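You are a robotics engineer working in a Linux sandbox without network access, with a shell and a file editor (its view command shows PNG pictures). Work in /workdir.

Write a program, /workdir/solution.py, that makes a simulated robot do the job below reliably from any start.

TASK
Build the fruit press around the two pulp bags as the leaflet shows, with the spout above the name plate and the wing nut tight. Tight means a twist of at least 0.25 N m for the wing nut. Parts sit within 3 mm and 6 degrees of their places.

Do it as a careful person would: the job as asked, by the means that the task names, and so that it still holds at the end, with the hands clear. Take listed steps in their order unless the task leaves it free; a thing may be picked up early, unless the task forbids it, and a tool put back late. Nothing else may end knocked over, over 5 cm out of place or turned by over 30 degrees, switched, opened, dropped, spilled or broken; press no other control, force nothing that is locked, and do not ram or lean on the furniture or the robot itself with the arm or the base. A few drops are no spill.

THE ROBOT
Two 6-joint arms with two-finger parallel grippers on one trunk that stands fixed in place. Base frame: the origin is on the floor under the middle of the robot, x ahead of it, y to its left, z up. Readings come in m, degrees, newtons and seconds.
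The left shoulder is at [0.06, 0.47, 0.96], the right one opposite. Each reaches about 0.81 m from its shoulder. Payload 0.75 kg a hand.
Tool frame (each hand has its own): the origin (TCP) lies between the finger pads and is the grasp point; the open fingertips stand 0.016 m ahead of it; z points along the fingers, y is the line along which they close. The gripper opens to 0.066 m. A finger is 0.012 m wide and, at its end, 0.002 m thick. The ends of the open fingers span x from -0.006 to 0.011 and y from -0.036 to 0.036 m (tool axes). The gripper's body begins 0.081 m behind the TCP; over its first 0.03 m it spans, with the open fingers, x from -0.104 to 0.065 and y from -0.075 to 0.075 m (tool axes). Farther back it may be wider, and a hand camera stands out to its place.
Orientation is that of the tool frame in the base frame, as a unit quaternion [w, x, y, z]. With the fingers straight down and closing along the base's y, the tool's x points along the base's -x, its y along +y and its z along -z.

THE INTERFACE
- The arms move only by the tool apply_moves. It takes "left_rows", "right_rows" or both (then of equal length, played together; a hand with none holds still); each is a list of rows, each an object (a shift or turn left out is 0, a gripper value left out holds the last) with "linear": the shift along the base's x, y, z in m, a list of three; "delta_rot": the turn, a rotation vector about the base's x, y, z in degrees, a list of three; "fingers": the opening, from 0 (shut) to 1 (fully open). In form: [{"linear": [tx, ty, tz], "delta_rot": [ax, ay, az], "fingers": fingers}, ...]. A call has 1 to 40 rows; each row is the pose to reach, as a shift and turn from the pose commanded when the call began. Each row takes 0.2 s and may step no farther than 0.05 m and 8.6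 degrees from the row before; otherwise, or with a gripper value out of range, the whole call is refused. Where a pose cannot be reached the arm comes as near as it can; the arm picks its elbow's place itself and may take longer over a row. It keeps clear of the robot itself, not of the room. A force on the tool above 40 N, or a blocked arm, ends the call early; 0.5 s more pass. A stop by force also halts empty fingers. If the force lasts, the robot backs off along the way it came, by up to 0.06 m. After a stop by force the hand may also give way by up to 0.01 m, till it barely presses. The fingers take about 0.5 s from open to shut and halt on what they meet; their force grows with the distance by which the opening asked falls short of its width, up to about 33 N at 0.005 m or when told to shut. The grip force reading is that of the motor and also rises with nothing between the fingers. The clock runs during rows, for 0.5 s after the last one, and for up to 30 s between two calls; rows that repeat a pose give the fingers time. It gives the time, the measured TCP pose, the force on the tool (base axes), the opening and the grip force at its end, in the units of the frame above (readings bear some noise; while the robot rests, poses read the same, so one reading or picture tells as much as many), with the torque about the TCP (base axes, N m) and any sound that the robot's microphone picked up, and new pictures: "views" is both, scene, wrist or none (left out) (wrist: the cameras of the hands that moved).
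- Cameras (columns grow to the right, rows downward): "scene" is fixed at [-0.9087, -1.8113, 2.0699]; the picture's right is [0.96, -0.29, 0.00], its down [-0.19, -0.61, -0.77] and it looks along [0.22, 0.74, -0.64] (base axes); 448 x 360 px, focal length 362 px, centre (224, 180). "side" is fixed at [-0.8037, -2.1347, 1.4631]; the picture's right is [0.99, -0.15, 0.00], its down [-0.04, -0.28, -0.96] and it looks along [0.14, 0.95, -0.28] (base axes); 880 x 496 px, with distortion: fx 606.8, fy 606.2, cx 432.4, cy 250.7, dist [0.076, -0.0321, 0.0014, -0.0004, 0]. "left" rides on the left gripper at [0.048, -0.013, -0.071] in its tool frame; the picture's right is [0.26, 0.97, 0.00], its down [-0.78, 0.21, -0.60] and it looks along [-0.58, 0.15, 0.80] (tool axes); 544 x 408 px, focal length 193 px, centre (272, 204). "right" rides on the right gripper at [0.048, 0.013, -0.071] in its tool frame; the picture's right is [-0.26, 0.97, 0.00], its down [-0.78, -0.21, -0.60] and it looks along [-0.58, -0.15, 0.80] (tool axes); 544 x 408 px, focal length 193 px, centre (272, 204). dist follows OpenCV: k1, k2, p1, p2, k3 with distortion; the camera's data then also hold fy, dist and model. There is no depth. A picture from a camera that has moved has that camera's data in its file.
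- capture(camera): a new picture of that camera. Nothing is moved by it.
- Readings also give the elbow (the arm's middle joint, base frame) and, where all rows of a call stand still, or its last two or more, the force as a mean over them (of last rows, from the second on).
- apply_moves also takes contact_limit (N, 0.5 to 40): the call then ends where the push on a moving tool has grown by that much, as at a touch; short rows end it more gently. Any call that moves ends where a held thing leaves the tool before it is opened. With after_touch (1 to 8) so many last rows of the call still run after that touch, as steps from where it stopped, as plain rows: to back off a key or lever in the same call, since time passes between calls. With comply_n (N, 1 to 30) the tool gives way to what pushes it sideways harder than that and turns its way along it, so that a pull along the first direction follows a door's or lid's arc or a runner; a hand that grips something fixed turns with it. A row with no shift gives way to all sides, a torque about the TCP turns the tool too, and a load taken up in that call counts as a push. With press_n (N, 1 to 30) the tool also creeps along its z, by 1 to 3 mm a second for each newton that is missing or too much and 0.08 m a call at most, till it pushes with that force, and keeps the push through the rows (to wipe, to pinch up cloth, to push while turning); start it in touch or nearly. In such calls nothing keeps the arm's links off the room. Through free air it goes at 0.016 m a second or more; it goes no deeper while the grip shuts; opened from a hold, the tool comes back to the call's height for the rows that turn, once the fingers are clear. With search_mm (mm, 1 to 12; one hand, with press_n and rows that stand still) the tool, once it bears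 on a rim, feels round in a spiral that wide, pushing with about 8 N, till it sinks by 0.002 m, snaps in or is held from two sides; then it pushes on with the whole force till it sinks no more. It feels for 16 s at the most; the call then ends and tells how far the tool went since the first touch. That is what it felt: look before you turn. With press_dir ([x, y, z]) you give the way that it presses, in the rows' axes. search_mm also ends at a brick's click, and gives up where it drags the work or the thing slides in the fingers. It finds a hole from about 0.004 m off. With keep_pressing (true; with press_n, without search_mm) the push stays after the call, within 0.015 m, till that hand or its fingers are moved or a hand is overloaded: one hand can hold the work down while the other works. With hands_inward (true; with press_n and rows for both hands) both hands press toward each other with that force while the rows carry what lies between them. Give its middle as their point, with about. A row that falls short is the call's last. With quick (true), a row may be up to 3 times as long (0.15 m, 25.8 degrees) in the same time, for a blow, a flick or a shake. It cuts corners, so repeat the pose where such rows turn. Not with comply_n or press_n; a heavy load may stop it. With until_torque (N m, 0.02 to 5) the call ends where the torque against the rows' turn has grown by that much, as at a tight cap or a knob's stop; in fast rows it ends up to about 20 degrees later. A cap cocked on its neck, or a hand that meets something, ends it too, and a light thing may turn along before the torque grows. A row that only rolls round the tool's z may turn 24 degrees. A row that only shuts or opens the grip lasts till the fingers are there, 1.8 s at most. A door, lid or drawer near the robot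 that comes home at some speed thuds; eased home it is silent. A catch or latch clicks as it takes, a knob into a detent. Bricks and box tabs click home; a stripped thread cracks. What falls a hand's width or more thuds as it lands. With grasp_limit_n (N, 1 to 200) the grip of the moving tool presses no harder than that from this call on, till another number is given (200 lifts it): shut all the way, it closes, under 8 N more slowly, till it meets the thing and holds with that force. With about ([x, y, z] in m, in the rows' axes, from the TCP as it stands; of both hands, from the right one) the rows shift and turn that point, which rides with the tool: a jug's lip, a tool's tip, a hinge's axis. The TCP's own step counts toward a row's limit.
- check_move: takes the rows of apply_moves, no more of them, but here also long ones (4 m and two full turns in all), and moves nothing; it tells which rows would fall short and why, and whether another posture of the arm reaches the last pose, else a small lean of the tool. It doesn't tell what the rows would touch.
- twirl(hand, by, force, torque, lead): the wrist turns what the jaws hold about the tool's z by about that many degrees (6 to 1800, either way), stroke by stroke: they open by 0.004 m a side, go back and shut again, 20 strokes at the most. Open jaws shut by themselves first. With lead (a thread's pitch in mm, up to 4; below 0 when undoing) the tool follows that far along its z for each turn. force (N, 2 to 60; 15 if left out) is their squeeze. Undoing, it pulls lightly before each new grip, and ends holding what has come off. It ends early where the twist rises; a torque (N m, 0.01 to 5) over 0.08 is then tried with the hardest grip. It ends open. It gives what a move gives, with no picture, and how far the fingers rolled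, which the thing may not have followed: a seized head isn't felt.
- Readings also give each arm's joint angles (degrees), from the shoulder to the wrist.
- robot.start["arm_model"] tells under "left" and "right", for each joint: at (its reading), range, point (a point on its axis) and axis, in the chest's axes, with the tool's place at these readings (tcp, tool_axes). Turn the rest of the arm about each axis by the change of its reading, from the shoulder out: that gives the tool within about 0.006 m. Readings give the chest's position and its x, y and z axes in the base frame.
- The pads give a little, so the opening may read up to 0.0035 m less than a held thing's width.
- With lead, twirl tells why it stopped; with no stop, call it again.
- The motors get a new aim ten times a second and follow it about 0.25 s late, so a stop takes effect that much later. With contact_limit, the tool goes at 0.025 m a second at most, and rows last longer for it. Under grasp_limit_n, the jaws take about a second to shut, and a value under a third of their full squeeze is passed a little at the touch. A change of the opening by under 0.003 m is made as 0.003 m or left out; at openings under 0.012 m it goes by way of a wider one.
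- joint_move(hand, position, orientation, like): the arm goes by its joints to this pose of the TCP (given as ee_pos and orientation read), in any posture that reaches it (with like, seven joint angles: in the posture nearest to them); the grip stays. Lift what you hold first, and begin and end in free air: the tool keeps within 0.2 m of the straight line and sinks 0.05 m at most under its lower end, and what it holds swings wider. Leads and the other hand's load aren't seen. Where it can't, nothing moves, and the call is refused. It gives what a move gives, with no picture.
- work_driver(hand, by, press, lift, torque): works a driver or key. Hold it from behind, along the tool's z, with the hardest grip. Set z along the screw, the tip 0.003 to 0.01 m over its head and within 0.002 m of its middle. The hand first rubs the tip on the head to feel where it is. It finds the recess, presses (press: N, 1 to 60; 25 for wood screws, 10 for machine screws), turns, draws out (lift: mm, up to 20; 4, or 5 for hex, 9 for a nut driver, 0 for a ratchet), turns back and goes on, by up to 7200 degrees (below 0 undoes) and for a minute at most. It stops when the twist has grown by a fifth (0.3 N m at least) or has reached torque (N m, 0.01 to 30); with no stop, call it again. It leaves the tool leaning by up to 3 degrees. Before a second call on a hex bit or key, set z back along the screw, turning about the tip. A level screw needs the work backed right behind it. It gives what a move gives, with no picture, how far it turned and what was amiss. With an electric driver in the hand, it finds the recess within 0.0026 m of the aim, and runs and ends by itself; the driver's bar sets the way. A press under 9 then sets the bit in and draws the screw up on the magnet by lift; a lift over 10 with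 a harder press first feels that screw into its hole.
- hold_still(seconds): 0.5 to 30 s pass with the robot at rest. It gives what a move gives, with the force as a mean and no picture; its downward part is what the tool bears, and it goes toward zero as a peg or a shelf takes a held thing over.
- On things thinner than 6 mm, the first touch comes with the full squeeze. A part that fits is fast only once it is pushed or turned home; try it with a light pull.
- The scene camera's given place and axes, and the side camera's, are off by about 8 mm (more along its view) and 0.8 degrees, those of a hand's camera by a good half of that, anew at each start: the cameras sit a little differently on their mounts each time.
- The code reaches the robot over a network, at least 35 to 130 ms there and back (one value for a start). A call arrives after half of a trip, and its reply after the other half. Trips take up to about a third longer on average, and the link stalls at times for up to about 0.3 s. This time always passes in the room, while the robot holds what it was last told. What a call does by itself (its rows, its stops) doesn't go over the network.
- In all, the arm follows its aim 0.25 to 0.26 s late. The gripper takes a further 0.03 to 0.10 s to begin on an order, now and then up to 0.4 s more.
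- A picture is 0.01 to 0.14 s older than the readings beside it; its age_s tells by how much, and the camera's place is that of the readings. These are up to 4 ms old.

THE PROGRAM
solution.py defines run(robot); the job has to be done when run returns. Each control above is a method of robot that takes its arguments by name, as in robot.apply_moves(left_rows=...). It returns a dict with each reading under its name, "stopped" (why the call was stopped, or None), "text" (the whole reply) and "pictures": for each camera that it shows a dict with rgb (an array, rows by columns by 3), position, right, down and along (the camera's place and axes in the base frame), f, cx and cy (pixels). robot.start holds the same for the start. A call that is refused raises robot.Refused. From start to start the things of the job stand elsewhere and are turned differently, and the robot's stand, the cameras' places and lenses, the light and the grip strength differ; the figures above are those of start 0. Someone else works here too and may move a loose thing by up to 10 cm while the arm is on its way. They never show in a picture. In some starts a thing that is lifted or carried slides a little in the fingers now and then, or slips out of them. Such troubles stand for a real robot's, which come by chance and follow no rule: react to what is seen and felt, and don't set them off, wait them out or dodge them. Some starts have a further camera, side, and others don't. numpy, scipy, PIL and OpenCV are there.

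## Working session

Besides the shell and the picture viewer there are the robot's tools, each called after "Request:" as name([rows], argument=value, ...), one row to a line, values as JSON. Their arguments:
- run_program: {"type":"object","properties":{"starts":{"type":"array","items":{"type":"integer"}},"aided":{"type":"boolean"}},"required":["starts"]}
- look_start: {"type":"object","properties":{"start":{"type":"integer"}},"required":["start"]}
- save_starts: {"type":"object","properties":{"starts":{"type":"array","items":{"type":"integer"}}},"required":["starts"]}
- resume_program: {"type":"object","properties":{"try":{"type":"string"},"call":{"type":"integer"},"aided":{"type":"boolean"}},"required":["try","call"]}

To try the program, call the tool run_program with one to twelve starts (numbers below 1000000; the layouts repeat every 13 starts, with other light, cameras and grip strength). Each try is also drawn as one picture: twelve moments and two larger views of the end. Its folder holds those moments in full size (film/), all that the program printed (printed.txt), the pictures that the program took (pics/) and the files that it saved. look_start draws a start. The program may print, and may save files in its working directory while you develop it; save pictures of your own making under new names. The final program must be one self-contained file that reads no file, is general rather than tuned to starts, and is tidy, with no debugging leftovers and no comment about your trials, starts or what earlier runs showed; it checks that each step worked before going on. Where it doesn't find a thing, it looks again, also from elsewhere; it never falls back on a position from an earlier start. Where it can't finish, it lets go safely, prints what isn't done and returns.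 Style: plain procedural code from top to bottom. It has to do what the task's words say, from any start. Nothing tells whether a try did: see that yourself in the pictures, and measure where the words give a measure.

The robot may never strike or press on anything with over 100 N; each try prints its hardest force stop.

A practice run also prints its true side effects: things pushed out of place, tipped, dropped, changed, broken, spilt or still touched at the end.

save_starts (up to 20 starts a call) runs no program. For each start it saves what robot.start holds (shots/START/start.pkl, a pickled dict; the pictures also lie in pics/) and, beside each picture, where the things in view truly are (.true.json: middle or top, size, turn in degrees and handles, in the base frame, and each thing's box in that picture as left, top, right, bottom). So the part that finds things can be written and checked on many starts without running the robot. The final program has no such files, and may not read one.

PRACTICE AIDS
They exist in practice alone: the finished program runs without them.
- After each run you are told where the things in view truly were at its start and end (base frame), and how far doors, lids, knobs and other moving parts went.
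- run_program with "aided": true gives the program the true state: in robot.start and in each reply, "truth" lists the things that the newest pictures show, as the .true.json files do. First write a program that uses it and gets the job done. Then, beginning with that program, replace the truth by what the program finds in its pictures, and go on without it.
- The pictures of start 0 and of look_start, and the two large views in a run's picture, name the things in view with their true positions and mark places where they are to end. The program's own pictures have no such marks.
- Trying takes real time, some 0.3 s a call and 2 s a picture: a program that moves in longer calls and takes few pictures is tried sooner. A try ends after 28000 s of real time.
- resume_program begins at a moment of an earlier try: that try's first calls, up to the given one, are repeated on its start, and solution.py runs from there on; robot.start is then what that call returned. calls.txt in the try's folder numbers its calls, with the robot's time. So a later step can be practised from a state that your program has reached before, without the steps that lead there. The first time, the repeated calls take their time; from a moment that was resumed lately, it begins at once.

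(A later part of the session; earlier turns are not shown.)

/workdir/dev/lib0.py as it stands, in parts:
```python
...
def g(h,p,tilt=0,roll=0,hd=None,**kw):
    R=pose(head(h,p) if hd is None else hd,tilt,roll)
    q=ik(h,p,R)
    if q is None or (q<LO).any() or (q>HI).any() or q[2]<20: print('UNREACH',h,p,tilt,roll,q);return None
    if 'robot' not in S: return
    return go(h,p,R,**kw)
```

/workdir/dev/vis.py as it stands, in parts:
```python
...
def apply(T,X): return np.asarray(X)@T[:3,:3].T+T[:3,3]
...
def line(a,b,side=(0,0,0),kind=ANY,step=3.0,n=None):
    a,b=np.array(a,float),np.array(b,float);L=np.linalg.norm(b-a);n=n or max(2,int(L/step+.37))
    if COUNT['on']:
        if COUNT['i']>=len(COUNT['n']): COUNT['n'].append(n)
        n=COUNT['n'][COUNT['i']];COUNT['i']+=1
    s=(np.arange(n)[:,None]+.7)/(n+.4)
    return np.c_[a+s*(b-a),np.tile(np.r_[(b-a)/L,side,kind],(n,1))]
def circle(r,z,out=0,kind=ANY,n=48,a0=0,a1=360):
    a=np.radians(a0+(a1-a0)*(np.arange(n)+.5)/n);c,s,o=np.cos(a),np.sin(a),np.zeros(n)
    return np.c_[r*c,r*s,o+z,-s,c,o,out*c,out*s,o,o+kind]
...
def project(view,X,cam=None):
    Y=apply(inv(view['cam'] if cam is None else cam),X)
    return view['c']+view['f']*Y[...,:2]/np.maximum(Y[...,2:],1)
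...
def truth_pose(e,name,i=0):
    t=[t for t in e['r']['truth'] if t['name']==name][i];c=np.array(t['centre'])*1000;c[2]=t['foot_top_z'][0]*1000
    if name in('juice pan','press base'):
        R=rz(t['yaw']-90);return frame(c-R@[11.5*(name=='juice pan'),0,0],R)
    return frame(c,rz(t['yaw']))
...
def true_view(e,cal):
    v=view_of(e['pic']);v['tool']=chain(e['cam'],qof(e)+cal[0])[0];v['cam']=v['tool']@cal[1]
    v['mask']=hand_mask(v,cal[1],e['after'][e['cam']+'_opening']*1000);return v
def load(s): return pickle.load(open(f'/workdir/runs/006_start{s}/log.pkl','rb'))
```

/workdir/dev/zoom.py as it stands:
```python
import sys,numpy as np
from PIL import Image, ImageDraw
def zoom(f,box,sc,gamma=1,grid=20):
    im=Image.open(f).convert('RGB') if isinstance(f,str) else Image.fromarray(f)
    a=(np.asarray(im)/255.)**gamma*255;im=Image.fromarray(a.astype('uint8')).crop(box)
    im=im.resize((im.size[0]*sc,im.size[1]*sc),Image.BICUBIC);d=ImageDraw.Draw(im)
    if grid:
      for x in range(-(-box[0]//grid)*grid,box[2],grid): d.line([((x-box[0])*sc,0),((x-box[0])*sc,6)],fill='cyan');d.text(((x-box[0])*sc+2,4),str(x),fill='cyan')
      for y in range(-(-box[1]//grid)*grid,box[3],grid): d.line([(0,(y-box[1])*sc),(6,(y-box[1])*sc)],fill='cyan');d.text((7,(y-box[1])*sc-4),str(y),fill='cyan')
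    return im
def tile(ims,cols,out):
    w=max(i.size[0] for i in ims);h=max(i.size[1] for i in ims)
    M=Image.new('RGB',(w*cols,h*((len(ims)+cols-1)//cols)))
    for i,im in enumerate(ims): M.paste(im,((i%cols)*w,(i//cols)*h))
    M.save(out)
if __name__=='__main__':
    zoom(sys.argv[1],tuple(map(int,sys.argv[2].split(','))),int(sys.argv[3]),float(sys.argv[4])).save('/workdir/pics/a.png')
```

View /workdir/pics/a.png

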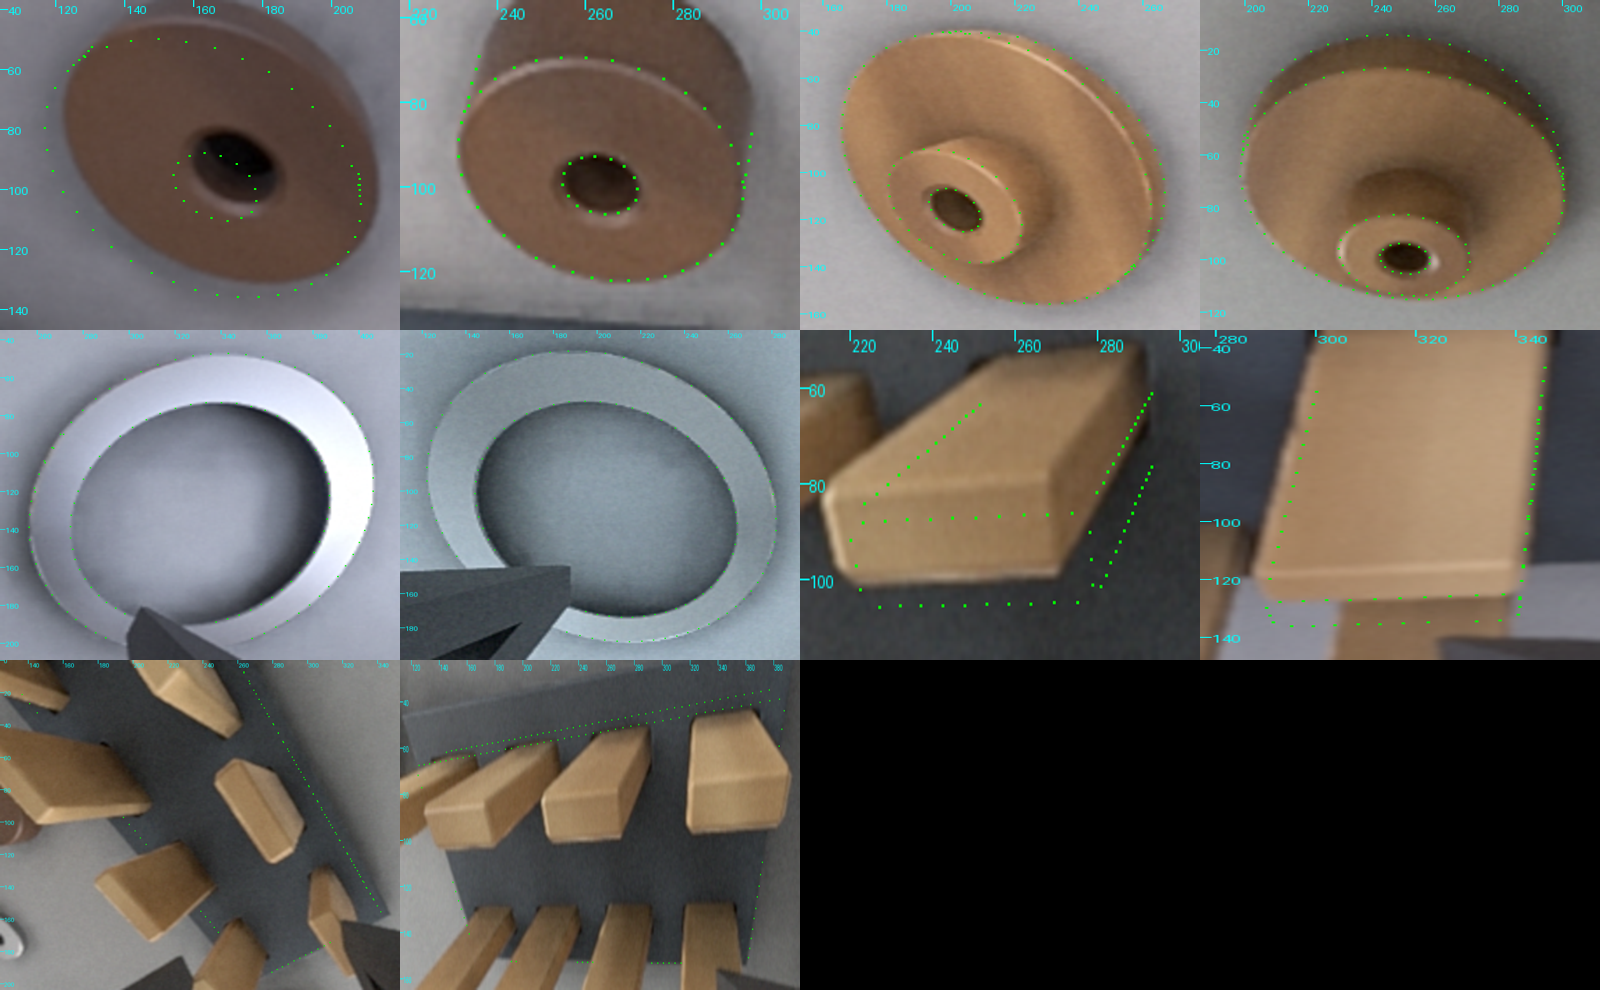

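```bash
cd /workdir/dev; python - <<'E' 2>&1 | grep -v Warn
from vis import *
from zoom import tile,zoom
C={'right':pickle.load(open('c4.pkl','rb')),'left':pickle.load(open('c3.pkl','rb'))}
SP={'juice pan':circle(30,16,n=8),'press base':circle(55,32,n=8),'pulp bag':circle(7,52,n=8),'basket stave':line((-10,0,85),(10,0,85)),'basket hoop':circle(53,16,n=12),'pressing plate':circle(12,30,n=8),'spacer block':circle(15,18,n=8)}
for s in (0,3,5,8):
    o={};wb={'left':[],'right':[]}
    for e in load(s):
        v=true_view(e,C[e['cam']][s]);g=np.log(cv2.GaussianBlur(v['img'],(0,0),1)+8);F=np.dstack([g[...,0]-g[...,1],g[...,1]-g[...,2],g.mean(2)])
        P=F[:200][~v['mask'][:200]];P=P[np.hypot(P[:,0],P[:,1])<.2];m=np.median(P,0);wb[e['cam']].append(m);F-=m
        for n in SP:
            for i in range(sum(t['name']==n for t in e['r']['truth'])):
                T=truth_pose(e,n,i);u=project(v,apply(T,SP[n][:,:3])).round().astype(int)
                if np.linalg.norm(T[:3,3]-v['cam'][:3,3])<320 and (u>0).all() and (u<[544,408]).all() and not v['mask'][u[:,1],u[:,0]].any(): o.setdefault(n,[]).append(np.median(F[u[:,1],u[:,0]],0))
    print(s,[(np.mean(x,0).round(2),np.std(x,0).round(2)) for x in wb.values()])
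    for n,x in o.items(): print('  ',n,len(x),np.percentile(x,10,0).round(2),np.median(x,0).round(2),np.percentile(x,90,0).round(2))
ims=[zoom('../runs/002_start1/pics/034_right.png',(0,80,100,160),5),zoom('../runs/002_start1/pics/036_right.png',(175,0,300,100),4),zoom('../runs/002_start1/pics/039_right.png',(365,70,465,150),5),zoom('../runs/003_start1/pics/011_left.png',(370,155,500,240),4),zoom('../runs/003_start1/pics/029_left.png',(160,170,260,250),5),zoom('../runs/003_start1/pics/003_right.png',(330,35,410,115),5)]
tile(ims,3,'../pics/a.png')
E
```

```text
0 [(array([-0.02, -0.04,  4.95], dtype=float32), array([0.  , 0.  , 0.09], dtype=float32)), (array([ 0.02, -0.01,  5.1 ], dtype=float32), array([0.  , 0.  , 0.08], dtype=float32))]
   pulp bag 15 [0.11 0.31 0.04] [0.11 0.33 0.11] [0.12 0.35 0.18]
   juice pan 22 [ 0.91  0.08 -0.81] [ 0.96  0.09 -0.72] [ 1.04  0.12 -0.63]
   basket hoop 5 [ 0.01 -0.01 -0.02] [ 0.02 -0.    0.27] [0.02 0.01 0.4 ]
   press base 15 [-0.01 -0.02 -0.94] [ 0.   -0.02 -0.86] [ 0.   -0.01 -0.74]
   spacer block 27 [ 0.26  0.18 -0.8 ] [ 0.3   0.23 -0.74] [ 0.3   0.25 -0.6 ]
   basket stave 95 [ 0.19  0.29 -0.21] [ 0.21  0.34 -0.07] [0.24 0.36 0.05]
   pressing plate 5 [ 0.3   0.33 -0.45] [ 0.31  0.37 -0.44] [ 0.32  0.38 -0.36]
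3 [(array([-0.12, -0.07,  5.07], dtype=float32), array([0.01, 0.  , 0.09], dtype=float32)), (array([0.01, 0.01, 4.84], dtype=float32), array([0.01, 0.  , 0.17], dtype=float32))]
   juice pan 23 [ 0.86  0.06 -0.71] [ 0.91  0.07 -0.58] [ 0.98  0.09 -0.49]
   basket hoop 4 [ 0.   -0.02  0.1 ] [ 0.   -0.    0.12] [0.01 0.01 0.15]
   press base 12 [-0.02 -0.03 -0.81] [-0.01 -0.02 -0.73] [-0.01 -0.01 -0.52]
   spacer block 22 [ 0.23  0.16 -0.8 ] [ 0.28  0.21 -0.67] [ 0.3   0.23 -0.3 ]
   pulp bag 5 [0.11 0.33 0.1 ] [0.11 0.34 0.1 ] [0.12 0.34 0.12]
   basket stave 99 [ 0.1   0.12 -0.21] [ 0.19  0.29 -0.04] [0.24 0.36 0.34]
   pressing plate 6 [ 0.19  0.16 -0.57] [ 0.3   0.34 -0.48] [0.31 0.38 0.31]
5 [(array([-0.06, -0.08,  4.86], dtype=float32), array([0.01, 0.  , 0.09], dtype=float32)), (array([-0.08, -0.07,  4.92], dtype=float32), array([0.  , 0.  , 0.05], dtype=float32))]
   pulp bag 14 [0.1  0.27 0.01] [0.11 0.3  0.18] [0.13 0.41 0.33]
   juice pan 19 [ 0.9   0.08 -0.81] [ 0.97  0.09 -0.69] [ 1.06  0.12 -0.5 ]
   press base 13 [-0.01 -0.02 -0.89] [-0.   -0.02 -0.8 ] [ 0.   -0.01 -0.58]
   basket hoop 4 [ 0.02  0.   -0.09] [0.02 0.01 0.02] [0.02 0.02 0.29]
   spacer block 20 [ 0.18  0.09 -0.72] [ 0.26  0.19 -0.64] [ 0.3   0.22 -0.38]
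   basket stave 63 [ 0.08  0.08 -0.33] [ 0.15  0.2  -0.18] [ 0.23  0.32 -0.04]
   pressing plate 3 [ 0.31  0.35 -0.59] [ 0.31  0.37 -0.57] [ 0.32  0.37 -0.56]
8 [(array([-0.03, -0.1 ,  5.02], dtype=float32), array([0.  , 0.  , 0.11], dtype=float32)), (array([ 0.01, -0.08,  4.92], dtype=float32), array([0.  , 0.  , 0.08], dtype=float32))]
   pulp bag 17 [ 0.1   0.32 -0.02] [0.12 0.37 0.04] [0.12 0.4  0.11]
   juice pan 18 [ 0.89  0.07 -0.85] [ 0.96  0.08 -0.71] [ 1.05  0.11 -0.61]
   press base 7 [-0.02 -0.03 -0.81] [-0.01 -0.03 -0.79] [-0.01 -0.02 -0.62]
   basket hoop 3 [ 0.01  0.01 -0.03] [0.02 0.02 0.01] [0.02 0.02 0.08]
   spacer block 15 [ 0.27  0.19 -0.84] [ 0.29  0.22 -0.7 ] [ 0.31  0.24 -0.6 ]
   basket stave 75 [ 0.01  0.   -0.86] [ 0.09  0.08 -0.12] [0.25 0.37 0.05]
   pressing plate 5 [ 0.29  0.31 -0.75] [ 0.31  0.34 -0.61] [ 0.32  0.36 -0.51]
```

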